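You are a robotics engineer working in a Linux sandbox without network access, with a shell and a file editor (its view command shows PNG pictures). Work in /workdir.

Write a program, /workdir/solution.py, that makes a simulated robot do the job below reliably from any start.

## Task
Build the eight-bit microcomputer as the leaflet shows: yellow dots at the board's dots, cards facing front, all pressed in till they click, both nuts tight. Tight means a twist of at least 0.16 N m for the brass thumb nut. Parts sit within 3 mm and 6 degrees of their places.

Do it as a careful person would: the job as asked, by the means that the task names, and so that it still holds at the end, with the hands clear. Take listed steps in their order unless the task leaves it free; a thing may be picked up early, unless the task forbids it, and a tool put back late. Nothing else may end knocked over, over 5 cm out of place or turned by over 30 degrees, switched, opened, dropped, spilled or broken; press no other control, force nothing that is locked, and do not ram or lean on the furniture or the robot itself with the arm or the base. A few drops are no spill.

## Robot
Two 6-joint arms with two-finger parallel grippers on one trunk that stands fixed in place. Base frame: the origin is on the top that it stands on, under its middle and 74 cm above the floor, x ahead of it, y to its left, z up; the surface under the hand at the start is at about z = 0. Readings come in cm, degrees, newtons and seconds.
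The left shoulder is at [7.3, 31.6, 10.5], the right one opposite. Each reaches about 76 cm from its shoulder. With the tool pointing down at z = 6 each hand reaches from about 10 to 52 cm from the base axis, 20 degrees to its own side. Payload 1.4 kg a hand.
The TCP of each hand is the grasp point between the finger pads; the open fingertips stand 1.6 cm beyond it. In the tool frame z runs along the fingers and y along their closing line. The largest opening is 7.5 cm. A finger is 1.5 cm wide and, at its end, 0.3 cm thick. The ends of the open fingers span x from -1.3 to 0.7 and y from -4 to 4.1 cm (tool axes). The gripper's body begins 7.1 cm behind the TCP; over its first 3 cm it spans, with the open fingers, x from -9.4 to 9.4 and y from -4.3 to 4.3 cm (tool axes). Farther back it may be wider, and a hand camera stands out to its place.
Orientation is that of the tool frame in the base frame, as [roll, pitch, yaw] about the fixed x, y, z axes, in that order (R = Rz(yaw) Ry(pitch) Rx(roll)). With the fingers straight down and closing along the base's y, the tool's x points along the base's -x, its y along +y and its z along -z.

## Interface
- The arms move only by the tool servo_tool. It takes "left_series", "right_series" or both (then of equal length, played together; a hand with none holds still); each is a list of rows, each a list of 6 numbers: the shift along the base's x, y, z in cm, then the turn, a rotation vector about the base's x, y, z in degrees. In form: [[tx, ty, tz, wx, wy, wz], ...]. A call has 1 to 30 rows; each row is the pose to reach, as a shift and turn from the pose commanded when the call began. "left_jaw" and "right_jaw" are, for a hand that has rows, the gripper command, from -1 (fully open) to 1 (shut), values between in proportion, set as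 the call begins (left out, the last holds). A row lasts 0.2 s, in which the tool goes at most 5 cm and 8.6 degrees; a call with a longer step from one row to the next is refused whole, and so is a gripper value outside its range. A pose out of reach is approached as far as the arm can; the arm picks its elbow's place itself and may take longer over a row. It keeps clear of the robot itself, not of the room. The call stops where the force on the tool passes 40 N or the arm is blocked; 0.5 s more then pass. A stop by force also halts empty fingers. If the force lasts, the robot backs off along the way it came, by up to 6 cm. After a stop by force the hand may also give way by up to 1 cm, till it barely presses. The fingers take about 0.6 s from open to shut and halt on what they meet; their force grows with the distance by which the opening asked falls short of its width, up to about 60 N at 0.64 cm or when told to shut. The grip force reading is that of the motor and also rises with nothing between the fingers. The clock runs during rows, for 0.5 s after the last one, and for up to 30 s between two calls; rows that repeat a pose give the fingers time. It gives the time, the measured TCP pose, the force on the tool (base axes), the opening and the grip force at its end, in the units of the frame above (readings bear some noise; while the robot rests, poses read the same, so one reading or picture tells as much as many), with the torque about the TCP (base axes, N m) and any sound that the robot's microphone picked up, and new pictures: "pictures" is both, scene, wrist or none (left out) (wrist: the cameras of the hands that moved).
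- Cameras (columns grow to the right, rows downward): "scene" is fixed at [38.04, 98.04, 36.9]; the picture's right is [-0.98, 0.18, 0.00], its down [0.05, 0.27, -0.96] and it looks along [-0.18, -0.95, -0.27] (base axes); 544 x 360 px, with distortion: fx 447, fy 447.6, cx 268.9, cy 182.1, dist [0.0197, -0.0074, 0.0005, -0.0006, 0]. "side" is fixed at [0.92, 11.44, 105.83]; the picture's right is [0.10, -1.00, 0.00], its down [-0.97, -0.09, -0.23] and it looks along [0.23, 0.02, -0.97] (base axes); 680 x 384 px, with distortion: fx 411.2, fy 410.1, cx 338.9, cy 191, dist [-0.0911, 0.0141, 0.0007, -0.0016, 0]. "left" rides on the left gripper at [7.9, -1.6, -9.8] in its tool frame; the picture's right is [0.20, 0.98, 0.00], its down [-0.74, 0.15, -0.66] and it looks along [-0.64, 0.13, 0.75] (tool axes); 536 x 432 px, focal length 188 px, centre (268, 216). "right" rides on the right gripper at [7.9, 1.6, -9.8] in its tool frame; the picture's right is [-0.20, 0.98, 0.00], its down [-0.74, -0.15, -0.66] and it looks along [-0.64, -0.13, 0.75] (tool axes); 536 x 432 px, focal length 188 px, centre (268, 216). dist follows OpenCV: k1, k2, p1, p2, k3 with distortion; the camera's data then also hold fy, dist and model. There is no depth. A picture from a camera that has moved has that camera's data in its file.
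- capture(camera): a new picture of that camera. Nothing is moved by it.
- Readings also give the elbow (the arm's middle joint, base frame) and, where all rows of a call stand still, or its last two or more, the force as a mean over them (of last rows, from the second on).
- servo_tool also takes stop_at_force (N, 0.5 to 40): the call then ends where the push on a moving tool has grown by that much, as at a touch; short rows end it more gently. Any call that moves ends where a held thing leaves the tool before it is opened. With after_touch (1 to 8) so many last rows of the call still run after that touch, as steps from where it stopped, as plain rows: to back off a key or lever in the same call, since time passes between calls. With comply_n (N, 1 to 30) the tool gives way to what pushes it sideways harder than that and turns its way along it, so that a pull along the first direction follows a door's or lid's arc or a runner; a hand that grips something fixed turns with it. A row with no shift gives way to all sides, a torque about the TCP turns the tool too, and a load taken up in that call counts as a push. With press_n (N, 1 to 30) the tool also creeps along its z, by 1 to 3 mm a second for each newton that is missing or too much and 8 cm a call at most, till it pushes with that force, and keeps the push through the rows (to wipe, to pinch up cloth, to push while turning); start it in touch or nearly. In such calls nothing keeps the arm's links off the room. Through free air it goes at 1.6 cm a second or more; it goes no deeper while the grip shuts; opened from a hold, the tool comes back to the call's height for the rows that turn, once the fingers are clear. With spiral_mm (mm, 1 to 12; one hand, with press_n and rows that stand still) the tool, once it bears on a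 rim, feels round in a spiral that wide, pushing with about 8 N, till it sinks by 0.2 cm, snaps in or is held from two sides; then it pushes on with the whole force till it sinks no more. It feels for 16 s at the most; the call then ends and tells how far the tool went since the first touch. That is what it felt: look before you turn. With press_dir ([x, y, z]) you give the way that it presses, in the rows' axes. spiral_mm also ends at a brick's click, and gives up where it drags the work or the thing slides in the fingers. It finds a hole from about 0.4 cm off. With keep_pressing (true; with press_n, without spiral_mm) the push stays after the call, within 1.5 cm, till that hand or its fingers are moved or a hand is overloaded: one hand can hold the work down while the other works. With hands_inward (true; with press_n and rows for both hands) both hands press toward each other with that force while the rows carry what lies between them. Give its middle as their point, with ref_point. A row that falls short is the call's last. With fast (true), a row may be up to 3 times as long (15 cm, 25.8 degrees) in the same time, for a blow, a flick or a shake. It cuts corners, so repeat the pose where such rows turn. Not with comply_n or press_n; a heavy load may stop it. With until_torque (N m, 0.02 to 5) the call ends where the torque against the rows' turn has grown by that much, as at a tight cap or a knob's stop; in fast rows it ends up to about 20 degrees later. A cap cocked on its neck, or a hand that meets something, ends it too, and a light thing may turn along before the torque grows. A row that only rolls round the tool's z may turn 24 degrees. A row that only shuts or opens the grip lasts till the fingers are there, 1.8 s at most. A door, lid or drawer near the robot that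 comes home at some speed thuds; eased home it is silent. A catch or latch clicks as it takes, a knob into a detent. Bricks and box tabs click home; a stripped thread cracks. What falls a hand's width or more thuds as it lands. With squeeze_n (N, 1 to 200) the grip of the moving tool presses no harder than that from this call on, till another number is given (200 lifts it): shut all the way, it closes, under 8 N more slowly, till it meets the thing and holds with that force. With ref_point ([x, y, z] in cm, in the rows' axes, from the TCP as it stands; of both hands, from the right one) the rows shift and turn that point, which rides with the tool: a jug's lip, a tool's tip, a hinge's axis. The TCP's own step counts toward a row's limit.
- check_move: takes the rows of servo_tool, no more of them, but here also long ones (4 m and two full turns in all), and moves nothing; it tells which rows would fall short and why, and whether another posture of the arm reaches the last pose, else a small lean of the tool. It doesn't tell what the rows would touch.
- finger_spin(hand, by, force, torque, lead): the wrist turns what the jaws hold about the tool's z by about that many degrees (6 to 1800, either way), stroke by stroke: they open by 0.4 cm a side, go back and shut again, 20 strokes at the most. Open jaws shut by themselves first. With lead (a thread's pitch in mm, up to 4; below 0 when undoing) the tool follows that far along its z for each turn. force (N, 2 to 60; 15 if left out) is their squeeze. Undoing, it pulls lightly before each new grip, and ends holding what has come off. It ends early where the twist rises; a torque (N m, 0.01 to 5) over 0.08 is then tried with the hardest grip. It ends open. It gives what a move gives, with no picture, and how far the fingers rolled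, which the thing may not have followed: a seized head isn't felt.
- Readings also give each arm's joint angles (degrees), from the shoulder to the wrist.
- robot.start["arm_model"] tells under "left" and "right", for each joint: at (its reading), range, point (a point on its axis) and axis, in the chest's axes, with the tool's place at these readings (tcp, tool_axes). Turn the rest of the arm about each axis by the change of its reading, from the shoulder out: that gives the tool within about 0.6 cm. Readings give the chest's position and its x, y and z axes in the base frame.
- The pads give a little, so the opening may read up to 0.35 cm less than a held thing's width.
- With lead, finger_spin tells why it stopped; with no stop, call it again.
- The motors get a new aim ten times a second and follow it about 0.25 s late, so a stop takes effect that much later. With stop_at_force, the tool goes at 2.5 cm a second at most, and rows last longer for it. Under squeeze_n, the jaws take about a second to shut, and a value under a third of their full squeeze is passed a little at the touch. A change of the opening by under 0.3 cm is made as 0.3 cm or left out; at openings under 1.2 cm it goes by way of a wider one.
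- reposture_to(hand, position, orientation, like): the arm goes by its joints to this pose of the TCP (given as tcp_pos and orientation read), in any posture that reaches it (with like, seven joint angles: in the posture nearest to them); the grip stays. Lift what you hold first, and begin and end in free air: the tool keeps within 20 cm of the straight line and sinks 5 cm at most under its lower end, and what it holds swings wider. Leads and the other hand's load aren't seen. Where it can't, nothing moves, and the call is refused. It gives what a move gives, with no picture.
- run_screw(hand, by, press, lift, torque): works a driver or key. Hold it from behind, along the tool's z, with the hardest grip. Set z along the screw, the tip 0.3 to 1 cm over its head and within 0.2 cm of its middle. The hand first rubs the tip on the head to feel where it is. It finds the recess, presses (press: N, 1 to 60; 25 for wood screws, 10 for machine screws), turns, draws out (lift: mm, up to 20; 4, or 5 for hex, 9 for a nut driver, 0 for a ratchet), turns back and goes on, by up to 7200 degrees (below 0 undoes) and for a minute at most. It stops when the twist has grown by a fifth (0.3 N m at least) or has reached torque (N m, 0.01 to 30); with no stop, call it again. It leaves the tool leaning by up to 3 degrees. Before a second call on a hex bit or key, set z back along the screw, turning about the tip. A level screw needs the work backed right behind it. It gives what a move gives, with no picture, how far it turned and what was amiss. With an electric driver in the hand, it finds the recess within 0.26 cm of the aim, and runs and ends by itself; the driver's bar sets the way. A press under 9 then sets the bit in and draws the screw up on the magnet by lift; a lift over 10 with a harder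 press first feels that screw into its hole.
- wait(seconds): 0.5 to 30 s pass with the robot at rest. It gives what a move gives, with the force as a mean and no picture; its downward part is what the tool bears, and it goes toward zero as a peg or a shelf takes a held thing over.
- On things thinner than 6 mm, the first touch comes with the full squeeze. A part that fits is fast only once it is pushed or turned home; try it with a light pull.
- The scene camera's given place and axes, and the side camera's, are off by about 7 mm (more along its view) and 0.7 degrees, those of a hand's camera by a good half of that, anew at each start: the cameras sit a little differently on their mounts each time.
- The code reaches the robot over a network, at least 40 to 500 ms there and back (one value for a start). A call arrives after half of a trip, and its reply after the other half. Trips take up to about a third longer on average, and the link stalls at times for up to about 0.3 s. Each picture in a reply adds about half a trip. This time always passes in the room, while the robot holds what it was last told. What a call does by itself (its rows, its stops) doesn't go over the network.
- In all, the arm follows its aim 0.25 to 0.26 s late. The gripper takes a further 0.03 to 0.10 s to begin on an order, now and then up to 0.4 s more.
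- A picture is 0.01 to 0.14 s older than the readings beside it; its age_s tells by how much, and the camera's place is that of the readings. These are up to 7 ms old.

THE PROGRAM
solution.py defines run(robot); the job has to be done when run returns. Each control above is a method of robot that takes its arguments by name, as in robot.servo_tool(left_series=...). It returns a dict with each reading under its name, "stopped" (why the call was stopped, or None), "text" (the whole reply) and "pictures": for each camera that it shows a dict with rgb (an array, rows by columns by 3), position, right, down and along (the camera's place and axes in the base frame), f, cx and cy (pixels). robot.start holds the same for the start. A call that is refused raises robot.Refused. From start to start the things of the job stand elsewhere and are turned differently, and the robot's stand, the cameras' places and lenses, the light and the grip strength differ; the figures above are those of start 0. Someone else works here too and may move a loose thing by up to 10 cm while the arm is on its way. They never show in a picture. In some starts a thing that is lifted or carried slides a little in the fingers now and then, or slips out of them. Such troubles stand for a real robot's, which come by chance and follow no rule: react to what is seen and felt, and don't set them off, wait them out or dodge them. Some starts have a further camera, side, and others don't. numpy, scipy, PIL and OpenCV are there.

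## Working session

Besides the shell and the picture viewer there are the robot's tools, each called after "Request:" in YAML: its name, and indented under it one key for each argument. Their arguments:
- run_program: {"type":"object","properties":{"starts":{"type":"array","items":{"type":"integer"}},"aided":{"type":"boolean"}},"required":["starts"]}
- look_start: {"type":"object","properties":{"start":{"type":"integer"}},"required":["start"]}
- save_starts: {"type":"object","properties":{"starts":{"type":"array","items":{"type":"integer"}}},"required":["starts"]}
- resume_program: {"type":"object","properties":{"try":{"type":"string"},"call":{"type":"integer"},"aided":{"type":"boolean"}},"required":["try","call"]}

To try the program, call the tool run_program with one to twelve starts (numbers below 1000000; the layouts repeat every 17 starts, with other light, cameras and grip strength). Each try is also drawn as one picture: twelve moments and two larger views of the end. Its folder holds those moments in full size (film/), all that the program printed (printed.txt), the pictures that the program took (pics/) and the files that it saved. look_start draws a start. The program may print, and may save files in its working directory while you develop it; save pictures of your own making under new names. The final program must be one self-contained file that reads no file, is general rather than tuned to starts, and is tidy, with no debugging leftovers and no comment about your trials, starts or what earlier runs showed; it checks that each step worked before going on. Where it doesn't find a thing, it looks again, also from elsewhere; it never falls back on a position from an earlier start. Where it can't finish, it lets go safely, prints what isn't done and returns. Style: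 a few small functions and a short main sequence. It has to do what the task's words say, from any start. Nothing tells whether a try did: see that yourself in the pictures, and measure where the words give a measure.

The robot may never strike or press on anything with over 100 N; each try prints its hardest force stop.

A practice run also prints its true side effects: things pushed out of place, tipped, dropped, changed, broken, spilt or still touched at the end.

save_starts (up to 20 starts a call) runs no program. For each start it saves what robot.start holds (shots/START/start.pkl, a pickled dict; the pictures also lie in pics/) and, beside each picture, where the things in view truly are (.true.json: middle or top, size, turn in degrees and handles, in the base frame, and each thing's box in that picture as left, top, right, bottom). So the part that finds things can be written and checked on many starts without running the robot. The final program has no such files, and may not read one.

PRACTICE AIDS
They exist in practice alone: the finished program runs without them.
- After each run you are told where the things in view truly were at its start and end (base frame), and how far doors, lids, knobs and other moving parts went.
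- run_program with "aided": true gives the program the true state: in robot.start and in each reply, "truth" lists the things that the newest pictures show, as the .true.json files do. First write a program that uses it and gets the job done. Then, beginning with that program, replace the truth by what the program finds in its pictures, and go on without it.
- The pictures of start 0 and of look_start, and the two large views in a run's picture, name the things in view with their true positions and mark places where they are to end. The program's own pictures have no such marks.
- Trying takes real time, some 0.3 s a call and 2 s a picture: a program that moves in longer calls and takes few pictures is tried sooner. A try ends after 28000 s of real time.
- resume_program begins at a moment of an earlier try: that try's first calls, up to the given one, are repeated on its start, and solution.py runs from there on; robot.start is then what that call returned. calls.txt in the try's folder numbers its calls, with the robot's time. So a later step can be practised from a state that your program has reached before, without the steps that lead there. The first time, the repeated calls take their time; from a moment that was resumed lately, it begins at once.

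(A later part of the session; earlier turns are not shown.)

Request:
run_program:
  starts: [205,208,209,210,211,214,218,219,220,227,228,237]
  aided: true

```text
start 205: the program ran to its end; ended at 2862 s after 1795 calls; force stops 1, the hardest at 40 N; side effects: none; picture: runs/040_start205/film.png
truly, at the start (base frame, cm): green main board middle [28.7, 2.4, 4.9], turned -93.0 degrees; hold-down bar middle [49.0, 20.5, 0.5], turned -5.0 degrees; white processor chip middle [42.6, -18.8, 0.8], turned -90.0 degrees; black memory chip middle [33.0, -25.5, 0.8], turned -90.0 degrees; black memory chip middle [37.8, -18.4, 0.8], turned -90.0 degrees; grey window chip middle [28.2, -18.3, 0.8], turned -90.0 degrees; purple timer chip middle [37.8, -25.6, 0.8], turned -90.0 degrees; silver clock module middle [42.6, -26.2, 0.9], turned -90.0 degrees; blue relay middle [28.2, -25.5, 1.3], turned -90.0 degrees; red circuit card middle [27.6, 37.0, 3.9], turned -102.0 degrees; yellow circuit card middle [19.3, 38.8, 3.9], turned -102.0 degrees; blue circuit card middle [35.8, 35.2, 3.9], turned -102.0 degrees; white circuit card middle [31.7, 36.1, 3.9], turned -102.0 degrees; black circuit card middle [23.4, 37.9, 3.9], turned -102.0 degrees; brass thumb nut middle [47.4, -25.4, 1.1], turned -90.0 degrees; brass thumb nut middle [47.4, -18.2, 1.1], turned -90.0 degrees
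truly, at the end (base frame, cm): green main board middle [28.8, 2.4, 4.9], turned -93.0 degrees; hold-down bar middle [29.2, 8.5, 8.5], turned -93.0 degrees; white processor chip middle [34.7, -3.8, 1.9], turned -93.0 degrees; black memory chip middle [30.5, -6.5, 1.9], turned -93.0 degrees; black memory chip middle [30.8, -0.8, 1.9], turned -93.0 degrees; grey window chip middle [26.9, -0.5, 1.9], turned -93.0 degrees; purple timer chip middle [26.5, -6.3, 1.9], turned -94.0 degrees; silver clock module middle [22.7, -0.3, 1.9], turned -94.0 degrees; blue relay middle [22.4, -6.1, 2.4], turned -93.0 degrees; red circuit card middle [34.3, 8.2, 4.9], turned -93.0 degrees; yellow circuit card middle [31.7, 8.4, 4.9], turned -93.0 degrees; blue circuit card middle [29.1, 8.5, 4.9], turned -93.0 degrees; white circuit card middle [26.5, 8.7, 4.9], turned -93.0 degrees; black circuit card middle [23.9, 8.8, 4.9], turned -93.0 degrees; brass thumb nut middle [37.3, 8.1, 9.7], turned -155.0 degrees; brass thumb nut middle [20.9, 9.0, 9.7], turned -131.0 degrees

start 208: the program ran to its end; ended at 1033 s after 360 calls; force stops 0; side effects: none; picture: runs/040_start208/film.png
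truly, at the start (base frame, cm): green main board middle [29.9, 17.7, 4.9], turned -83.0 degrees; hold-down bar middle [46.4, 16.1, 0.5], turned -11.0 degrees; white processor chip middle [36.3, -8.7, 0.8], turned -88.0 degrees; black memory chip middle [26.9, -15.8, 0.8], turned -88.0 degrees; black memory chip middle [31.5, -8.5, 0.8], turned -88.0 degrees; grey window chip middle [21.9, -8.8, 0.8], turned -88.0 degrees; purple timer chip middle [31.7, -15.7, 0.8], turned -88.0 degrees; silver clock module middle [36.5, -16.1, 0.9], turned -88.0 degrees; blue relay middle [22.1, -16.0, 1.3], turned -88.0 degrees; red circuit card middle [41.2, 44.2, 3.9], turned -82.0 degrees; yellow circuit card middle [32.9, 42.9, 3.9], turned -82.0 degrees; blue circuit card middle [49.5, 45.4, 3.9], turned -82.0 degrees; white circuit card middle [45.4, 44.8, 3.9], turned -82.0 degrees; black circuit card middle [37.1, 43.5, 3.9], turned -82.0 degrees; brass thumb nut middle [41.3, -15.1, 1.1], turned -88.0 degrees; brass thumb nut middle [41.0, -7.9, 1.1], turned -88.0 degrees
truly, at the end (base frame, cm): green main board middle [29.9, 17.7, 4.9], turned -83.0 degrees; hold-down bar middle [46.4, 16.1, 0.5], turned -11.0 degrees; white processor chip middle [35.6, -4.2, 1.1], turned -85.0 degrees; black memory chip middle [26.9, -15.8, 0.8], turned -88.0 degrees; black memory chip middle [31.5, -8.5, 0.8], turned -88.0 degrees; grey window chip middle [21.9, -8.8, 0.8], turned -88.0 degrees; purple timer chip middle [31.7, -15.6, 0.8], turned -88.0 degrees; silver clock module middle [36.5, -16.1, 0.9], turned -88.0 degrees; blue relay middle [22.1, -16.0, 1.3], turned -88.0 degrees; red circuit card middle [41.2, 44.2, 3.9], turned -82.0 degrees; yellow circuit card middle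 [32.9, 42.9, 3.9], turned -82.0 degrees; blue circuit card middle [49.5, 45.4, 3.9], turned -82.0 degrees; white circuit card middle [45.4, 44.8, 3.9], turned -82.0 degrees; black circuit card middle [37.1, 43.5, 3.9], turned -82.0 degrees; brass thumb nut middle [41.3, -15.1, 1.1], turned -88.0 degrees; brass thumb nut middle [41.1, -7.9, 1.1], turned -88.0 degrees
Stopped: the processor is not where it should be. Not fitted: processor, first memory chip, second memory chip, window chip, timer, clock, relay, red card, yellow card, blue card, white card, black card, bar, back nut, front nut.

start 209: the program ran to its end; ended at 2671 s after 1797 calls; force stops 0; side effects: none; picture: runs/040_start209/film.png
truly, at the start (base frame, cm): green main board middle [23.0, 14.2, 4.9], turned -88.0 degrees; hold-down bar middle [29.8, 30.4, 0.5], turned -88.0 degrees; white processor chip middle [34.0, -7.5, 0.8], turned -90.0 degrees; black memory chip middle [24.5, -14.4, 0.8], turned -90.0 degrees; black memory chip middle [29.2, -7.2, 0.8], turned -90.0 degrees; grey window chip middle [19.6, -7.2, 0.8], turned -90.0 degrees; purple timer chip middle [29.3, -14.4, 0.8], turned -90.0 degrees; silver clock module middle [34.1, -14.9, 0.9], turned -90.0 degrees; blue relay middle [19.7, -14.4, 1.3], turned -90.0 degrees; red circuit card middle [28.0, 43.1, 3.9], turned -108.0 degrees; yellow circuit card middle [20.0, 45.8, 3.9], turned -108.0 degrees; blue circuit card middle [36.0, 40.5, 3.9], turned -108.0 degrees; white circuit card middle [32.0, 41.8, 3.9], turned -108.0 degrees; black circuit card middle [24.0, 44.4, 3.9], turned -108.0 degrees; brass thumb nut middle [38.9, -14.1, 1.1], turned -90.0 degrees; brass thumb nut middle [38.8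, -6.9, 1.1], turned -90.0 degrees
truly, at the end (base frame, cm): green main board middle [23.2, 14.1, 4.9], turned -88.0 degrees; hold-down bar middle [23.1, 20.3, 8.5], turned -89.0 degrees; white processor chip middle [29.5, 8.5, 1.9], turned -88.0 degrees; black memory chip middle [25.6, 5.3, 1.9], turned -88.0 degrees; black memory chip middle [25.5, 11.1, 1.9], turned -88.0 degrees; grey window chip middle [21.5, 11.0, 1.9], turned -89.0 degrees; purple timer chip middle [21.6, 5.2, 1.9], turned -87.0 degrees; silver clock module middle [17.3, 10.9, 1.9], turned -88.0 degrees; blue relay middle [17.4, 5.1, 2.4], turned -89.0 degrees; red circuit card middle [28.2, 20.5, 4.9], turned -89.0 degrees; yellow circuit card middle [25.6, 20.4, 4.9], turned -88.0 degrees; blue circuit card middle [23.0, 20.3, 4.9], turned -89.0 degrees; white circuit card middle [20.4, 20.2, 4.9], turned -88.0 degrees; black circuit card middle [17.8, 20.2, 4.9], turned -88.0 degrees; brass thumb nut middle [31.2, 20.5, 9.7], turned 123.0 degrees; brass thumb nut middle [14.8, 20.1, 9.7], turned -70.0 degrees

start 210: the program ran to its end; ended at 3117 s after 1846 calls; force stops 0; side effects: none; picture: runs/040_start210/film.png
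truly, at the start (base frame, cm): green main board middle [25.3, 15.7, 4.9], turned 180.0 degrees; hold-down bar middle [28.9, 53.0, 0.5], turned -81.0 degrees; white processor chip middle [32.7, -6.7, 0.8], turned -77.0 degrees; black memory chip middle [24.9, -15.5, 0.8], turned -77.0 degrees; black memory chip middle [27.9, -7.4, 0.8], turned -77.0 degrees; grey window chip middle [18.6, -9.5, 0.8], turned -77.0 degrees; purple timer chip middle [29.5, -14.4, 0.8], turned -77.0 degrees; silver clock module middle [34.3, -13.9, 0.9], turned -77.0 degrees; blue relay middle [20.2, -16.5, 1.3], turned -77.0 degrees; red circuit card middle [35.3, 39.0, 3.9], turned -110.0 degrees; yellow circuit card middle [27.4, 41.9, 3.9], turned -110.0 degrees; blue circuit card middle [43.2, 36.1, 3.9], turned -110.0 degrees; white circuit card middle [39.3, 37.5, 3.9], turned -110.0 degrees; black circuit card middle [31.4, 40.4, 3.9], turned -110.0 degrees; brass thumb nut middle [38.9, -12.1, 1.1], turned -77.0 degrees; brass thumb nut middle [37.3, -5.1, 1.1], turned -77.0 degrees
truly, at the end (base frame, cm): green main board middle [25.4, 15.7, 4.9], turned 180.0 degrees; hold-down bar middle [31.5, 15.7, 8.5], turned 180.0 degrees; white processor chip middle [19.6, 9.5, 1.9], turned -180.0 degrees; black memory chip middle [16.5, 13.5, 1.9], turned -180.0 degrees; black memory chip middle [22.4, 13.5, 1.9], turned 180.0 degrees; grey window chip middle [22.4, 17.5, 1.9], turned -180.0 degrees; purple timer chip middle [16.6, 17.5, 1.9], turned 180.0 degrees; silver clock module middle [22.4, 21.7, 1.9], turned 180.0 degrees; blue relay middle [16.6, 21.7, 2.4], turned -180.0 degrees; red circuit card middle [31.6, 10.5, 4.9], turned 180.0 degrees; yellow circuit card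 middle [31.6, 13.1, 4.9], turned 180.0 degrees; blue circuit card middle [31.6, 15.7, 4.9], turned -180.0 degrees; white circuit card middle [31.6, 18.3, 4.9], turned 180.0 degrees; black circuit card middle [31.6, 20.9, 4.9], turned 180.0 degrees; brass thumb nut middle [31.6, 7.5, 9.7], turned 178.0 degrees; brass thumb nut middle [31.6, 23.9, 9.7], turned -10.0 degrees

start 211: the program ran to its end; ended at 3210 s after 2225 calls; force stops 0; side effects: none; picture: runs/040_start211/film.png
truly, at the start (base frame, cm): green main board middle [31.0, 21.5, 4.9], turned 14.0 degrees; hold-down bar middle [38.1, 38.9, 0.5], turned -76.0 degrees; white processor chip middle [29.0, -0.2, 0.8], turned -89.0 degrees; black memory chip middle [19.6, -7.3, 0.8], turned -89.0 degrees; black memory chip middle [24.2, 0.0, 0.8], turned -89.0 degrees; grey window chip middle [14.6, -0.2, 0.8], turned -89.0 degrees; purple timer chip middle [24.4, -7.1, 0.8], turned -89.0 degrees; silver clock module middle [29.2, -7.6, 0.9], turned -89.0 degrees; blue relay middle [14.8, -7.4, 1.3], turned -89.0 degrees; red circuit card middle [19.8, 54.3, 3.9], turned -78.0 degrees; yellow circuit card middle [11.6, 52.6, 3.9], turned -78.0 degrees; blue circuit card middle [28.1, 56.0, 3.9], turned -78.0 degrees; white circuit card middle [24.0, 55.2, 3.9], turned -78.0 degrees; black circuit card middle [15.7, 53.4, 3.9], turned -78.0 degrees; brass thumb nut middle [33.9, -6.7, 1.1], turned -89.0 degrees; brass thumb nut middle [33.8, 0.5, 1.1], turned -89.0 degrees
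truly, at the end (base frame, cm): green main board middle [31.1, 21.5, 4.9], turned 14.0 degrees; hold-down bar middle [25.0, 20.0, 8.5], turned -166.0 degrees; white processor chip middle [35.2, 29.0, 1.9], turned 15.0 degrees; black memory chip middle [33.5, 24.4, 1.9], turned 15.0 degrees; black memory chip middle [39.1, 25.9, 1.9], turned 15.0 degrees; grey window chip middle [34.5, 20.5, 1.9], turned 15.0 degrees; purple timer chip middle [40.1, 22.0, 1.9], turned 15.0 degrees; silver clock module middle [35.5, 16.5, 1.9], turned 15.0 degrees; blue relay middle [41.1, 17.9, 2.4], turned 15.0 degrees; red circuit card middle [23.8, 25.0, 4.9], turned 15.0 degrees; yellow circuit card middle [24.4, 22.5, 4.9], turned 15.0 degrees; blue circuit card middle [25.1, 20.0, 4.9], turned 15.0 degrees; white circuit card middle [25.8, 17.5, 4.9], turned 15.0 degrees; black circuit card middle [26.4, 15.0, 4.9], turned 15.0 degrees; brass thumb nut middle [27.1, 12.1, 9.7], turned -75.0 degrees; brass thumb nut middle [23.1, 27.9, 9.7], turned 18.0 degrees

start 214: the program ran to its end; ended at 2642 s after 1788 calls; force stops 0; side effects: none; picture: runs/040_start214/film.png
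truly, at the start (base frame, cm): green main board middle [34.4, 15.1, 4.9], turned -87.0 degrees; hold-down bar middle [33.2, 32.3, 0.5], turned -89.0 degrees; white processor chip middle [35.4, -9.3, 0.8], turned -86.0 degrees; black memory chip middle [26.3, -16.8, 0.8], turned -86.0 degrees; black memory chip middle [30.5, -9.3, 0.8], turned -86.0 degrees; grey window chip middle [21.0, -10.0, 0.8], turned -86.0 degrees; purple timer chip middle [31.1, -16.5, 0.8], turned -86.0 degrees; silver clock module middle [35.9, -16.7, 0.9], turned -86.0 degrees; blue relay middle [21.5, -17.2, 1.3], turned -86.0 degrees; red circuit card middle [19.9, 44.7, 3.9], turned -75.0 degrees; yellow circuit card middle [11.8, 42.5, 3.9], turned -75.0 degrees; blue circuit card middle [28.0, 46.9, 3.9], turned -75.0 degrees; white circuit card middle [23.9, 45.8, 3.9], turned -75.0 degrees; black circuit card middle [15.8, 43.6, 3.9], turned -75.0 degrees; brass thumb nut middle [40.6, -15.6, 1.1], turned -86.0 degrees; brass thumb nut middle [40.1, -8.4, 1.1], turned -86.0 degrees
truly, at the end (base frame, cm): green main board middle [34.5, 15.1, 4.9], turned -87.0 degrees; hold-down bar middle [34.2, 21.3, 8.5], turned -87.0 degrees; white processor chip middle [41.0, 9.6, 1.9], turned -87.0 degrees; black memory chip middle [37.1, 6.4, 1.9], turned -86.0 degrees; black memory chip middle [36.8, 12.2, 1.9], turned -87.0 degrees; grey window chip middle [32.8, 12.0, 1.9], turned -87.0 degrees; purple timer chip middle [33.1, 6.2, 1.9], turned -87.0 degrees; silver clock module middle [28.6, 11.8, 1.9], turned -86.0 degrees; blue relay middle [28.9, 6.0, 2.4], turned -86.0 degrees; red circuit card middle [39.3, 21.6, 4.9], turned -87.0 degrees; yellow circuit card middle [36.7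, 21.5, 4.9], turned -87.0 degrees; blue circuit card middle [34.1, 21.3, 4.9], turned -87.0 degrees; white circuit card middle [31.5, 21.2, 4.9], turned -87.0 degrees; black circuit card middle [28.9, 21.1, 4.9], turned -87.0 degrees; brass thumb nut middle [42.3, 21.7, 9.7], turned 109.0 degrees; brass thumb nut middle [25.9, 20.8, 9.7], turned -85.0 degrees

start 218: the program ran to its end; ended at 4766 s after 2649 calls; force stops 0; side effects: none; picture: runs/040_start218/film.png
truly, at the start (base frame, cm): green main board middle [34.0, 1.2, 4.9], turned 101.0 degrees; hold-down bar middle [8.8, 12.2, 0.5], turned -19.0 degrees; white processor chip middle [36.2, -23.5, 0.8], turned -93.0 degrees; black memory chip middle [26.2, -29.7, 0.8], turned -93.0 degrees; black memory chip middle [31.4, -22.8, 0.8], turned -93.0 degrees; grey window chip middle [21.8, -22.3, 0.8], turned -93.0 degrees; purple timer chip middle [31.0, -30.0, 0.8], turned -93.0 degrees; silver clock module middle [35.8, -30.9, 0.9], turned -93.0 degrees; blue relay middle [21.4, -29.5, 1.3], turned -93.0 degrees; red circuit card middle [28.7, 27.8, 3.9], turned -117.0 degrees; yellow circuit card middle [21.2, 31.6, 3.9], turned -117.0 degrees; blue circuit card middle [36.2, 24.0, 3.9], turned -117.0 degrees; white circuit card middle [32.5, 25.9, 3.9], turned -117.0 degrees; black circuit card middle [25.0, 29.7, 3.9], turned -117.0 degrees; brass thumb nut middle [40.6, -30.3, 1.1], turned -93.0 degrees; brass thumb nut middle [41.0, -23.1, 1.1], turned -93.0 degrees
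truly, at the end (base frame, cm): green main board middle [33.8, 1.1, 4.9], turned 101.0 degrees; hold-down bar middle [35.0, -5.0, 8.5], turned -79.0 degrees; white processor chip middle [26.6, 5.6, 1.9], turned 101.0 degrees; black memory chip middle [30.0, 9.3, 1.9], turned 101.0 degrees; black memory chip middle [31.1, 3.6, 1.9], turned 101.0 degrees; grey window chip middle [35.0, 4.4, 1.9], turned 101.0 degrees; purple timer chip middle [33.9, 10.1, 1.9], turned 101.0 degrees; silver clock module middle [39.1, 5.2, 1.9], turned 101.0 degrees; blue relay middle [38.0, 10.9, 2.4], turned 101.0 degrees; red circuit card middle [30.0, -6.0, 4.9], turned 101.0 degrees; yellow circuit card middle [32.5, -5.4, 4.9], turned 101.0 degrees; blue circuit card middle [35.1, -4.9, 4.9], turned 101.0 degrees; white circuit card middle [37.6, -4.4, 4.9], turned 101.0 degrees; black circuit card middle [40.2, -3.9, 4.9], turned 101.0 degrees; brass thumb nut middle [27.0, -6.6, 9.7], turned -170.0 degrees; brass thumb nut middle [43.1, -3.3, 9.7], turned 46.0 degrees

start 219: the program ran to its end; ended at 3598 s after 2487 calls; force stops 0; side effects: none; picture: runs/040_start219/film.png
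truly, at the start (base frame, cm): green main board middle [29.6, 12.9, 4.9], turned -19.0 degrees; hold-down bar middle [31.0, 34.0, 0.5], turned -100.0 degrees; white processor chip middle [26.7, -10.1, 0.8], turned -96.0 degrees; black memory chip middle [16.5, -15.9, 0.8], turned -96.0 degrees; black memory chip middle [22.0, -9.2, 0.8], turned -96.0 degrees; grey window chip middle [12.4, -8.3, 0.8], turned -96.0 degrees; purple timer chip middle [21.3, -16.4, 0.8], turned -96.0 degrees; silver clock module middle [26.0, -17.4, 0.9], turned -96.0 degrees; blue relay middle [11.7, -15.5, 1.3], turned -96.0 degrees; red circuit card middle [28.4, 46.6, 3.9], turned -76.0 degrees; yellow circuit card middle [20.3, 44.6, 3.9], turned -76.0 degrees; blue circuit card middle [36.6, 48.6, 3.9], turned -76.0 degrees; white circuit card middle [32.5, 47.6, 3.9], turned -76.0 degrees; black circuit card middle [24.3, 45.6, 3.9], turned -76.0 degrees; brass thumb nut middle [30.8, -17.1, 1.1], turned -96.0 degrees; brass thumb nut middle [31.5, -9.9, 1.1], turned -96.0 degrees
truly, at the end (base frame, cm): green main board middle [29.4, 13.1, 4.9], turned -18.0 degrees; hold-down bar middle [23.5, 15.1, 8.5], turned 162.0 degrees; white processor chip middle [36.9, 17.2, 1.9], turned -18.0 degrees; black memory chip middle [38.4, 12.4, 1.9], turned -18.0 degrees; black memory chip middle [32.9, 14.3, 1.9], turned -19.0 degrees; grey window chip middle [31.7, 10.5, 1.9], turned -19.0 degrees; purple timer chip middle [37.2, 8.6, 1.9], turned -19.0 degrees; silver clock module middle [30.4, 6.5, 1.9], turned -18.0 degrees; blue relay middle [35.9, 4.7, 2.4], turned -18.0 degrees; red circuit card middle [25.1, 20.0, 4.9], turned -18.0 degrees; yellow circuit card middle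 [24.3, 17.5, 4.9], turned -18.0 degrees; blue circuit card middle [23.5, 15.1, 4.9], turned -19.0 degrees; white circuit card middle [22.7, 12.6, 4.9], turned -19.0 degrees; black circuit card middle [21.9, 10.1, 4.9], turned -18.0 degrees; brass thumb nut middle [20.9, 7.3, 9.7], turned -141.0 degrees; brass thumb nut middle [26.1, 22.9, 9.7], turned -33.0 degrees

start 220: the program ran to its end; ended at 2847 s after 1935 calls; force stops 0; side effects: none; picture: runs/040_start220/film.png
truly, at the start (base frame, cm): green main board middle [23.1, -5.9, 4.9], turned -8.0 degrees; hold-down bar middle [32.0, 14.0, 0.5], turned 92.0 degrees; white processor chip middle [30.8, -25.7, 0.8], turned -83.0 degrees; black memory chip middle [22.1, -33.6, 0.8], turned -83.0 degrees; black memory chip middle [26.0, -25.8, 0.8], turned -83.0 degrees; grey window chip middle [16.5, -27.0, 0.8], turned -83.0 degrees; purple timer chip middle [26.8, -33.0, 0.8], turned -83.0 degrees; silver clock module middle [31.7, -33.0, 0.9], turned -83.0 degrees; blue relay middle [17.3, -34.1, 1.3], turned -83.0 degrees; red circuit card middle [35.0, 26.1, 3.9], turned -94.0 degrees; yellow circuit card middle [26.6, 26.7, 3.9], turned -94.0 degrees; blue circuit card middle [43.4, 25.5, 3.9], turned -94.0 degrees; white circuit card middle [39.2, 25.8, 3.9], turned -94.0 degrees; black circuit card middle [30.8, 26.4, 3.9], turned -94.0 degrees; brass thumb nut middle [36.4, -31.6, 1.1], turned -83.0 degrees; brass thumb nut middle [35.5, -24.5, 1.1], turned -83.0 degrees
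truly, at the end (base frame, cm): green main board middle [23.1, -5.9, 4.9], turned -8.0 degrees; hold-down bar middle [17.0, -5.0, 8.5], turned -8.0 degrees; white processor chip middle [29.7, -0.6, 1.9], turned -9.0 degrees; black memory chip middle [26.4, -4.1, 1.9], turned -9.0 degrees; black memory chip middle [32.1, -5.0, 1.9], turned -8.0 degrees; grey window chip middle [25.8, -8.1, 1.9], turned -9.0 degrees; purple timer chip middle [31.6, -8.9, 1.9], turned -8.0 degrees; silver clock module middle [25.2, -12.2, 1.9], turned -9.0 degrees; blue relay middle [30.9, -13.1, 2.4], turned -9.0 degrees; red circuit card middle [17.8, 0.2, 4.9], turned -9.0 degrees; yellow circuit card middle [17.4, -2.4, 4.9], turned -9.0 degrees; blue circuit card middle [17.0, -5.0, 4.9], turned -9.0 degrees; white circuit card middle [16.6, -7.5, 4.9], turned -9.0 degrees; black circuit card middle [16.2, -10.1, 4.9], turned -8.0 degrees; brass thumb nut middle [18.2, 3.2, 9.7], turned -32.0 degrees; brass thumb nut middle [15.8, -13.1, 9.7], turned -153.0 degrees

start 227: the program ran to its end; ended at 2994 s after 2027 calls; force stops 0; side effects: none; picture: runs/040_start227/film.png
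truly, at the start (base frame, cm): green main board middle [25.3, 15.7, 4.9], turned 180.0 degrees; hold-down bar middle [28.9, 53.0, 0.5], turned -81.0 degrees; white processor chip middle [32.7, -6.7, 0.8], turned -77.0 degrees; black memory chip middle [24.9, -15.5, 0.8], turned -77.0 degrees; black memory chip middle [27.9, -7.4, 0.8], turned -77.0 degrees; grey window chip middle [18.6, -9.5, 0.8], turned -77.0 degrees; purple timer chip middle [29.5, -14.4, 0.8], turned -77.0 degrees; silver clock module middle [34.3, -13.9, 0.9], turned -77.0 degrees; blue relay middle [20.2, -16.5, 1.3], turned -77.0 degrees; red circuit card middle [35.3, 39.0, 3.9], turned -110.0 degrees; yellow circuit card middle [27.4, 41.9, 3.9], turned -110.0 degrees; blue circuit card middle [43.2, 36.1, 3.9], turned -110.0 degrees; white circuit card middle [39.3, 37.5, 3.9], turned -110.0 degrees; black circuit card middle [31.4, 40.4, 3.9], turned -110.0 degrees; brass thumb nut middle [38.9, -12.1, 1.1], turned -77.0 degrees; brass thumb nut middle [37.3, -5.1, 1.1], turned -77.0 degrees
truly, at the end (base frame, cm): green main board middle [25.4, 15.7, 4.9], turned -180.0 degrees; hold-down bar middle [31.6, 15.8, 8.5], turned -180.0 degrees; white processor chip middle [19.6, 9.5, 1.9], turned -180.0 degrees; black memory chip middle [22.4, 13.5, 1.9], turned 180.0 degrees; black memory chip middle [16.6, 13.5, 1.9], turned -180.0 degrees; grey window chip middle [22.4, 17.5, 1.9], turned 180.0 degrees; purple timer chip middle [16.6, 17.5, 1.9], turned -180.0 degrees; silver clock module middle [22.4, 21.7, 1.9], turned 180.0 degrees; blue relay middle [16.6, 21.7, 2.4], turned -180.0 degrees; red circuit card middle [31.6, 10.6, 4.9], turned 180.0 degrees; yellow circuit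 card middle [31.6, 13.2, 4.9], turned 180.0 degrees; blue circuit card middle [31.5, 15.8, 4.9], turned 180.0 degrees; white circuit card middle [31.6, 18.4, 4.9], turned 180.0 degrees; black circuit card middle [31.6, 21.0, 4.9], turned 180.0 degrees; brass thumb nut middle [31.6, 7.5, 9.7], turned -151.0 degrees; brass thumb nut middle [31.6, 23.9, 9.7], turned -10.0 degrees

start 228: the program ran to its end; ended at 1482 s after 939 calls; force stops 0; side effects: none; picture: runs/040_start228/film.png
truly, at the start (base frame, cm): green main board middle [31.0, 21.5, 4.9], turned 14.0 degrees; hold-down bar middle [38.1, 38.9, 0.5], turned -76.0 degrees; white processor chip middle [29.0, -0.2, 0.8], turned -89.0 degrees; black memory chip middle [19.6, -7.3, 0.8], turned -89.0 degrees; black memory chip middle [24.2, 0.0, 0.8], turned -89.0 degrees; grey window chip middle [14.6, -0.2, 0.8], turned -89.0 degrees; purple timer chip middle [24.4, -7.1, 0.8], turned -89.0 degrees; silver clock module middle [29.2, -7.6, 0.9], turned -89.0 degrees; blue relay middle [14.8, -7.4, 1.3], turned -89.0 degrees; red circuit card middle [19.8, 54.3, 3.9], turned -78.0 degrees; yellow circuit card middle [11.6, 52.6, 3.9], turned -78.0 degrees; blue circuit card middle [28.1, 56.0, 3.9], turned -78.0 degrees; white circuit card middle [24.0, 55.2, 3.9], turned -78.0 degrees; black circuit card middle [15.7, 53.4, 3.9], turned -78.0 degrees; brass thumb nut middle [33.9, -6.7, 1.1], turned -89.0 degrees; brass thumb nut middle [33.8, 0.5, 1.1], turned -89.0 degrees
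truly, at the end (base frame, cm): green main board middle [31.3, 20.2, 4.9], turned 12.0 degrees; hold-down bar middle [38.1, 38.9, 0.5], turned -76.0 degrees; white processor chip middle [35.7, 27.4, 1.9], turned 12.0 degrees; black memory chip middle [39.5, 24.1, 1.9], turned 12.0 degrees; black memory chip middle [33.8, 22.9, 1.9], turned 12.0 degrees; grey window chip middle [34.6, 19.0, 1.9], turned 12.0 degrees; purple timer chip middle [40.3, 20.2, 1.9], turned 12.0 degrees; silver clock module middle [35.5, 14.9, 1.9], turned 11.0 degrees; blue relay middle [14.8, -7.4, 1.3], turned -88.0 degrees; red circuit card middle [19.8, 54.3, 3.9], turned -78.0 degrees; yellow circuit card middle [11.6, 52.6, 3.9], turned -78.0 degrees; blue circuit card middle [28.1, 56.0, 3.9], turned -78.0 degrees; white circuit card middle [24.0, 55.2, 3.9], turned -78.0 degrees; black circuit card middle [15.7, 53.4, 3.9], turned -78.0 degrees; brass thumb nut middle [34.0, -6.7, 1.1], turned -88.0 degrees; brass thumb nut middle [33.8, 0.5, 1.1], turned -88.0 degrees
Stopped: the fingers missed the clock. Not fitted: clock, relay, red card, yellow card, blue card, white card, black card, bar, back nut, front nut.

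start 237: the program ran to its end; ended at 3076 s after 1868 calls; force stops 0; side effects: none; picture: runs/040_start237/film.png
truly, at the start (base frame, cm): green main board middle [23.1, -5.9, 4.9], turned -8.0 degrees; hold-down bar middle [32.0, 14.0, 0.5], turned 92.0 degrees; white processor chip middle [30.8, -25.7, 0.8], turned -83.0 degrees; black memory chip middle [22.1, -33.6, 0.8], turned -83.0 degrees; black memory chip middle [26.0, -25.8, 0.8], turned -83.0 degrees; grey window chip middle [16.5, -27.0, 0.8], turned -83.0 degrees; purple timer chip middle [26.8, -33.0, 0.8], turned -83.0 degrees; silver clock module middle [31.7, -33.0, 0.9], turned -83.0 degrees; blue relay middle [17.3, -34.1, 1.3], turned -83.0 degrees; red circuit card middle [35.0, 26.1, 3.9], turned -94.0 degrees; yellow circuit card middle [26.6, 26.7, 3.9], turned -94.0 degrees; blue circuit card middle [43.4, 25.5, 3.9], turned -94.0 degrees; white circuit card middle [39.2, 25.8, 3.9], turned -94.0 degrees; black circuit card middle [30.8, 26.4, 3.9], turned -94.0 degrees; brass thumb nut middle [36.4, -31.6, 1.1], turned -83.0 degrees; brass thumb nut middle [35.5, -24.5, 1.1], turned -83.0 degrees
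truly, at the end (base frame, cm): green main board middle [23.0, -5.9, 4.9], turned -8.0 degrees; hold-down bar middle [16.9, -5.1, 8.5], turned -8.0 degrees; white processor chip middle [29.6, -0.5, 1.9], turned -8.0 degrees; black memory chip middle [26.3, -4.1, 1.9], turned -8.0 degrees; black memory chip middle [32.1, -4.9, 1.9], turned -8.0 degrees; grey window chip middle [25.8, -8.1, 1.9], turned -9.0 degrees; purple timer chip middle [31.5, -8.9, 1.9], turned -8.0 degrees; silver clock module middle [25.2, -12.2, 1.9], turned -8.0 degrees; blue relay middle [30.9, -13.0, 2.4], turned -7.0 degrees; red circuit card middle [17.6, 0.1, 4.9], turned -8.0 degrees; yellow circuit card middle [17.3, -2.5, 4.9], turned -8.0 degrees; blue circuit card middle [16.9, -5.0, 4.9], turned -8.0 degrees; white circuit card middle [16.6, -7.6, 4.9], turned -8.0 degrees; black circuit card middle [16.2, -10.2, 4.9], turned -8.0 degrees; brass thumb nut middle [15.8, -13.1, 9.7], turned -153.0 degrees; brass thumb nut middle [18.0, 3.1, 9.7], turned -36.0 degrees
```

```bash
cd /workdir; cp prog.py prog_040.py; grep SETBACK runs/040_*/log.txt | cut -c1-170; echo; cut -c1-200 runs/040_start208/log.txt | sed -n '/SURVEYED/,$p' | head -120
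```

```text
runs/040_start205/log.txt:[818] SETBACK the left arm was stopped in row 2 (left hand): the force on the tool passed its limit at 40 N (the readings are from after the sto
runs/040_start208/log.txt:[88] SETBACK the left arm was stopped in row 10 (left hand): the held thing left the tool; the commanded pose is now the measured one
runs/040_start208/log.txt:[129] SETBACK the processor is not where it should be
runs/040_start208/log.txt:[159] SETBACK the processor is not where it should be
runs/040_start208/log.txt:[188] SETBACK the processor is not where it should be
runs/040_start208/log.txt:[214] SETBACK the processor is not where it should be
runs/040_start208/log.txt:[256] SETBACK the processor is not where it should be
runs/040_start208/log.txt:[281] SETBACK the processor is not where it should be
runs/040_start208/log.txt:[301] SETBACK the processor is not where it should be
runs/040_start208/log.txt:[325] SETBACK the processor is not where it should be
runs/040_start208/log.txt:[355] SETBACK the processor is not where it should be
runs/040_start211/log.txt:[1284] SETBACK the black card is not where it should be
runs/040_start211/log.txt:[1867] SETBACK the front nut is not where it should be
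runs/040_start214/log.txt:[1466] SETBACK the front nut is not where it should be
runs/040_start218/log.txt:[64] SETBACK the processor is not where it should be
runs/040_start218/log.txt:[386] SETBACK the first memory chip did not click
runs/040_start218/log.txt:[432] SETBACK something is in the right arm's way
runs/040_start218/log.txt:[437] SETBACK in recover the right arm was stopped in row 4 (right hand): the held thing left the tool; the commanded pose is now the measured o
runs/040_start218/log.txt:[486] SETBACK the left arm was stopped in row 3 (left hand): the held thing left the tool; the commanded pose is now the measured one
runs/040_start218/log.txt:[2568] SETBACK the front nut is not on its stud
runs/040_start219/log.txt:[374] SETBACK the second memory chip did not click
runs/040_start219/log.txt:[408] SETBACK the left arm was stopped in row 1 (left hand): the held thing left the tool; the commanded pose is now the measured one
runs/040_start219/log.txt:[441] SETBACK the left arm was stopped in row 5 (left hand): the held thing left the tool; the commanded pose is now the measured one
runs/040_start219/log.txt:[827] SETBACK something is in the left arm's way
runs/040_start219/log.txt:[1720] SETBACK the back nut does not enter
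runs/040_start228/log.txt:[604] SETBACK the clock did not click
runs/040_start228/log.txt:[651] SETBACK the clock can't be handed over
runs/040_start228/log.txt:[711] SETBACK the left arm was stopped in row 9 (left hand): the held thing left the tool; the commanded pose is now the measured one
runs/040_start228/log.txt:[751] SETBACK something is in the left arm's way
runs/040_start228/log.txt:[755] SETBACK in recover the left arm was stopped in row 5 (left hand): the held thing left the tool; the commanded pose is now the measured one
runs/040_start228/log.txt:[812] SETBACK something is in the left arm's way
runs/040_start228/log.txt:[813] SETBACK in recover the left arm was stopped in row 7 (left hand): the held thing left the tool; the commanded pose is now the measured one
runs/040_start228/log.txt:[854] SETBACK the left arm was stopped in row 7 (left hand): the held thing left the tool; the commanded pose is now the measured one
runs/040_start228/log.txt:[908] SETBACK the left arm was stopped in row 7 (left hand): the held thing left the tool; the commanded pose is now the measured one
runs/040_start228/log.txt:[933] SETBACK the fingers missed the clock

[49] SURVEYED [array([ 30.02,  18.04, -82.02]), array([ 30.09, -12.24,  92.14]), array([ 41.43,  44.33, -81.69]), array([ 45.74,  16.75, 170.3 ])] [(0.0), (-8.4), (8.4), (4.2), (-4.2)]
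[49] FIT processor real 333 cpu 53
[53]  plan processor left tilt 10 [-52.54  52.11  50.77  71.18  81.67 -56.63] None 10.7s
[55]    opening +2.8
[57]     see tray  w 0.35 q 0.41 3 [-0.19 -0.39  0.07  0.62 -0.6  -1.65]
[57]     see processor  w 0.41 q 0.38 [-0.01  0.03  0.    0.85]
[58]    hindrance left [-50.26  56.03  43.4   75.56  82.13 -55.07] 18 every row is in reach
[60]  plan processor left tilt 15 [-51.8   50.68  53.26  68.32  77.93 -56.11] None 2.2s
[61]    opening +2.8
[63]     see tray  w 0.38 q 0.40 3 [-0.12 -0.12  0.04 -0.14  0.06  0.09]
[63]     see processor  w 0.39 q 0.39 [ 0.    0.03 -0.   -1.27]
[63]  grip
[65]     see tray  w 0.36 q 0.39  [-0.17  0.21 -0.09  0.04 -0.18 -0.26]
[65]     see processor  w 0.44 q 0.42 [-0.02 -0.   -0.    1.19]
[67]    settle 2 [ 0.16 -0.03  0.01] [-0.07 -0.09 -0.  ] bias [0. 0. 0. 0. 0. 0.]
[69]   height 0.01
[77]    settle 8 [ 0.    0.02 -0.11] [0.14 0.11 0.  ] bias [-0.25 -0.5   0.65 -0.18  0.05 -0.09]
[78]     see processor  w 0.36 q 0.37 [0.01 0.25 0.   0.08]
[82]    settle 4 [-0.05  0.01  0.02] [-0.17 -0.12 -0.1 ] bias [-0.39 -0.47  0.25  0.19 -0.16 -0.33]
[83]     see processor  w 0.42 q 0.46 [-0.06  0.08  0.   -0.35]
[86]    grip 5.12 26.1
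[87]  insert
[88]   !! stopped in row 10 (left hand): the held thing left the tool; the commanded pose is now the measured one []
[88] SETBACK the left arm was stopped in row 10 (left hand): the held thing left the tool; the commanded pose is now the measured one
[88]  recover
[92]  locate
[97]     see tray  w 0.35 q 0.38 3 [ 0.19 -0.21 -0.13 -0.43  0.31  0.53]
[99]     see tray  w 0.40 q 0.41 3 [-0.21 -0.1   0.12 -0.08  0.43 -0.19]
[104]     see board  w 0.29 q 0.56 3 [ 1.15 -0.23  0.38 -0.04  0.36 -2.35]
[104]     see tray  w 0.44 q 0.37 3 [ 0.03  0.02  0.01  0.31  0.03 -0.64]
[109]     see tray  w 0.35 q 0.48 3 [ 0.11 -0.02 -0.11 -0.15 -0.27  0.6 ]
[114]     see board  w 0.29 q 0.46 3 [ 0.12  0.17 -0.03  0.17 -0.1   0.04]
[114]     see tray  w 0.41 q 0.45 3 [-0.12 -0.12  0.15  0.27  0.21 -0.53]
[119]     see tray  w 0.40 q 0.44 3 [ 0.09  0.09 -0.16 -0.54 -0.01  0.21]
[121]     see tray  w 0.55 q 0.40 3 [-0.16  0.05  0.07 -0.01  0.07  0.05]
[121]   found processor board [  5.21  -5.86   1.56 -98.96]
[121] FIT processor real 464 cpu 66
[125]  plan processor left tilt 5 [-48.39   4.11 120.63  52.33  91.91  40.78] None 7.4s
[127]    opening +2.8
[129]     see board  w 0.35 q 0.53 3 [ 0.23  0.09  0.09 -0.02 -0.31 -0.35]
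[129]     see processor NOT w 0.01 q 0.15 [0. 0. 0. 0.]
[129] SETBACK the processor is not where it should be
[129]  recover
[132]  locate
[134]     see board  w 0.43 q 0.53 3 [-0.28  0.05 -0.02  0.2   0.33  0.44]
[136]     see board  w 0.39 q 0.50 3 [ 0.21 -0.21  0.06  0.04 -0.14 -0.3 ]
[138]     see board  w 0.44 q 0.53 3 [-0.29  0.08  0.03 -0.15 -0.02  0.35]
[140]     see board  w 0.35 q 0.51 3 [-0.08 -0.02 -0.18  0.01  0.14 -0.02]
[142]     see board  w 0.42 q 0.59 3 [ 0.09  0.12 -0.02 -0.07 -0.22 -0.05]
[147]     see tray  w 0.41 q 0.45 3 [ 0.13 -0.07 -0.08  0.02 -0.08  0.03]
[149]     see tray  w 0.47 q 0.33 3 [-0.16  0.05  0.03  0.14  0.18 -0.13]
[149]   found processor board [ -1.41  -3.36   1.57 179.83]
[149] FIT processor real 535 cpu 83
[155]  plan processor left tilt 20 [-31.05 -14.01 137.38  40.84  77.64 -39.04] [17.  3.  0.  0.  0. 90.] 7.3s
[157]    opening +1.2
[159]     see board  w 0.45 q 0.53 3 [ 0.11  0.02  0.08  0.38  0.22 -0.02]
[159]     see processor NOT w 0.06 q 0.14 [ 0. -0. -0.  0.]
[159] SETBACK the processor is not where it should be
[159]  recover
[162]  locate
[164]     see board  w 0.44 q 0.53 3 [-0.13 -0.03 -0.05 -0.32 -0.19  0.11]
[166]     see board  w 0.40 q 0.49 3 [ 0.14 -0.1   0.07  0.31 -0.05 -0.31]
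[168]     see board  w 0.35 q 0.53 3 [-0.24  0.02 -0.16 -0.33  0.19  0.18]
[170]     see board  w 0.36 q 0.54 3 [ 0.2   0.01 -0.03  0.26 -0.12 -0.16]
[172]     see board  w 0.34 q 0.52 3 [-0.28  0.15 -0.05  0.05  0.17  0.23]
[176]     see tray  w 0.41 q 0.46 3 [ 0.16 -0.07 -0.03 -0.16 -0.15  0.14]
[178]     see tray  w 0.47 q 0.33 3 [-0.11  0.09  0.03  0.1   0.12  0.04]
[178]   found processor board [  1.15  -6.25   1.63 179.89]
[178] FIT processor real 601 cpu 98
[184]  plan processor left tilt 5 [-32.62  -2.52 127.19  52.32  86.3  -42.16] [17.  6.  0.  0.  0. 90.] 8.0s
[186]    opening +1.2
[188]     see board  w 0.41 q 0.53 3 [ 0.35 -0.12  0.13  0.02 -0.21 -0.23]
[188]     see processor NOT w 0.03 q 0.17 [0. 0. 0. 0.]
[188] SETBACK the processor is not where it should be
[188]  recover
[191]  locate
[193]     see board  w 0.45 q 0.50 3 [-0.06 -0.11  0.01 -0.15 -0.17 -0.03]
[195]     see board  w 0.38 q 0.51 3 [-0.04 -0.02  0.09  0.19 -0.09  0.14]
[197]     see board  w 0.33 q 0.52 3 [-0.11  0.06 -0.19 -0.11  0.32  0.01]
[199]     see board  w 0.36 q 0.57 3 [ 0.14  0.01 -0.02  0.06 -0.23 -0.23]
[201]     see board  w 0.40 q 0.55 3 [-0.27  0.06 -0.01 -0.15  0.22  0.51]
[206]     see tray  w 0.41 q 0.44 3 [ 0.14 -0.09 -0.03 -0.08 -0.14  0.03]
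[206]   found processor board [-5.93 -7.2   1.61 80.38]
[206] FIT processor real 664 cpu 113
[210]  plan processor left tilt 10 [  1.52 -19.27 143.76  58.05  99.97 -88.73] None 5.9s
[212]    opening +1.2
[214]     see board  w 0.31 q 0.50 3 [ 0.23  0.01  0.08 -0.23 -0.15 -0.5 ]
[214]     see processor NOT w 0.00 q 0.00 [0. 0. 0. 0.]
[214] SETBACK the processor is not where it should be
[214]  recover
[217]  locate
[220]     see board  w 0.45 q 0.52 3 [-0.11 -0.08 -0.02  0.43  0.2   0.05]
[222]     see board  w 0.47 q 0.53 3 [ 0.12 -0.09  0.06  0.03 -0.43 -0.08]
[224]     see board  w 0.34 q 0.49 3 [-0.24  0.09 -0.19 -0.09  0.42  0.23]
[226]     see board  w 0.43 q 0.58 3 [ 0.23 -0.05  0.1  -0.02 -0.33 -0.22]
[228]     see board  w 0.35 q 0.50 3 [-0.31  0.13 -0.11  0.1   0.42  0.41]
[232]     see tray  w 0.41 q 0.44 3 [ 0.03  0.03  0.    0.03 -0.07  0.1 ]
[234]     see tray  w 0.46 q 0.32 3 [-0.15  0.09  0.06  0.03  0.29 -0.07]
[234]   found processor board [ -7.93  -6.98   1.62 126.42]
[234] FIT processor real 730 cpu 127
[239]    hindrance left [-82.01 -14.26 146.25  47.93  74.67  94.21] 18 left hand would fall short: row 9, 16 (row 9: the arm would meet the robot's body; short by 0.6 cm and 0.0 degrees; no clear post
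[240]    hindrance left [-80.78 -22.46 151.5   50.6   74.71  95.47] inf left hand would fall short: row 7, 8, 9, 10, 11, 16 (row 7: the arm would meet the robot's body; short by 2.1 cm and 0.0 degrees
[243]    hindrance left [-72.8  -14.3  143.08  51.48  84.77 103.25] 9 left hand would fall short: row 16 (row 16: the arm would meet the robot's body; short by 2.7 cm and 4.0 degrees; no clear posture
[245]    hindrance left [-69.91 -21.96 148.07  53.94  84.84 106.15] inf left hand would fall short: row 7, 8, 9, 10, 11, 16 (row 7: the arm would meet the robot's body; short by 0.6 cm and 0.0 degrees
[247]    hindrance left [-86.45 -12.99 147.48  46.49  69.59  89.66] 27 left hand would fall short: row 9, 13, 16 (row 9: the arm would meet the robot's body; short by 0.6 cm and 0.0 degrees; no clear 
[248]    hindrance left [-86.11 -21.18 152.84  49.23  69.59  90.02] inf left hand would fall short: row 7, 8, 9, 10, 11, 12, 13, 14, 15, 16 (row 7: the arm would meet the robot's body; short by 2.8 cm
[250]    hindrance left [-77.42 -14.68 144.78  49.59  79.76  98.74] 18 left hand would fall short: row 9, 16 (row 9: the arm would meet the robot's body; short by 0.4 cm and 0.0 degrees; no clear post
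[251]    hindrance left [-75.33 -22.7  149.9   52.17  79.84 100.86] inf left hand would fall short: row 7, 8, 9, 10, 11, 16 (row 7: the arm would meet the robot's body; short by 1.4 cm and 0.0 degrees
[252]  plan processor left tilt 15 [-27.15   5.7  124.06  66.25  84.58  15.96] [17. 12.  0.  0.  0. 90.] 13.6s
[254]    opening +1.3
[256]     see board  w 0.25 q 0.44 3 [ 0.18 -0.    0.09  0.06 -0.31 -0.27]
[256]     see processor NOT w 0.00 q 0.00 [-0. -0.  0. -0.]
[256] SETBACK the processor is not where it should be
[256]  recover
[259]  locate
[261]     see board  w 0.39 q 0.53 3 [-0.    0.06  0.    0.07 -0.04  0.15]
[263]     see board  w 0.35 q 0.52 3 [ 0.11 -0.25  0.09 -0.06 -0.12 -0.31]
[265]     see board  w 0.37 q 0.42 3 [-0.25  0.1  -0.28 -0.03  0.48  0.15]
[267]     see board  w 0.44 q 0.60 3 [ 0.29 -0.    0.15 -0.13 -0.41 -0.09]
[269]     see board  w 0.38 q 0.49 3 [-0.36  0.05 -0.12  0.07  0.38  0.26]
```

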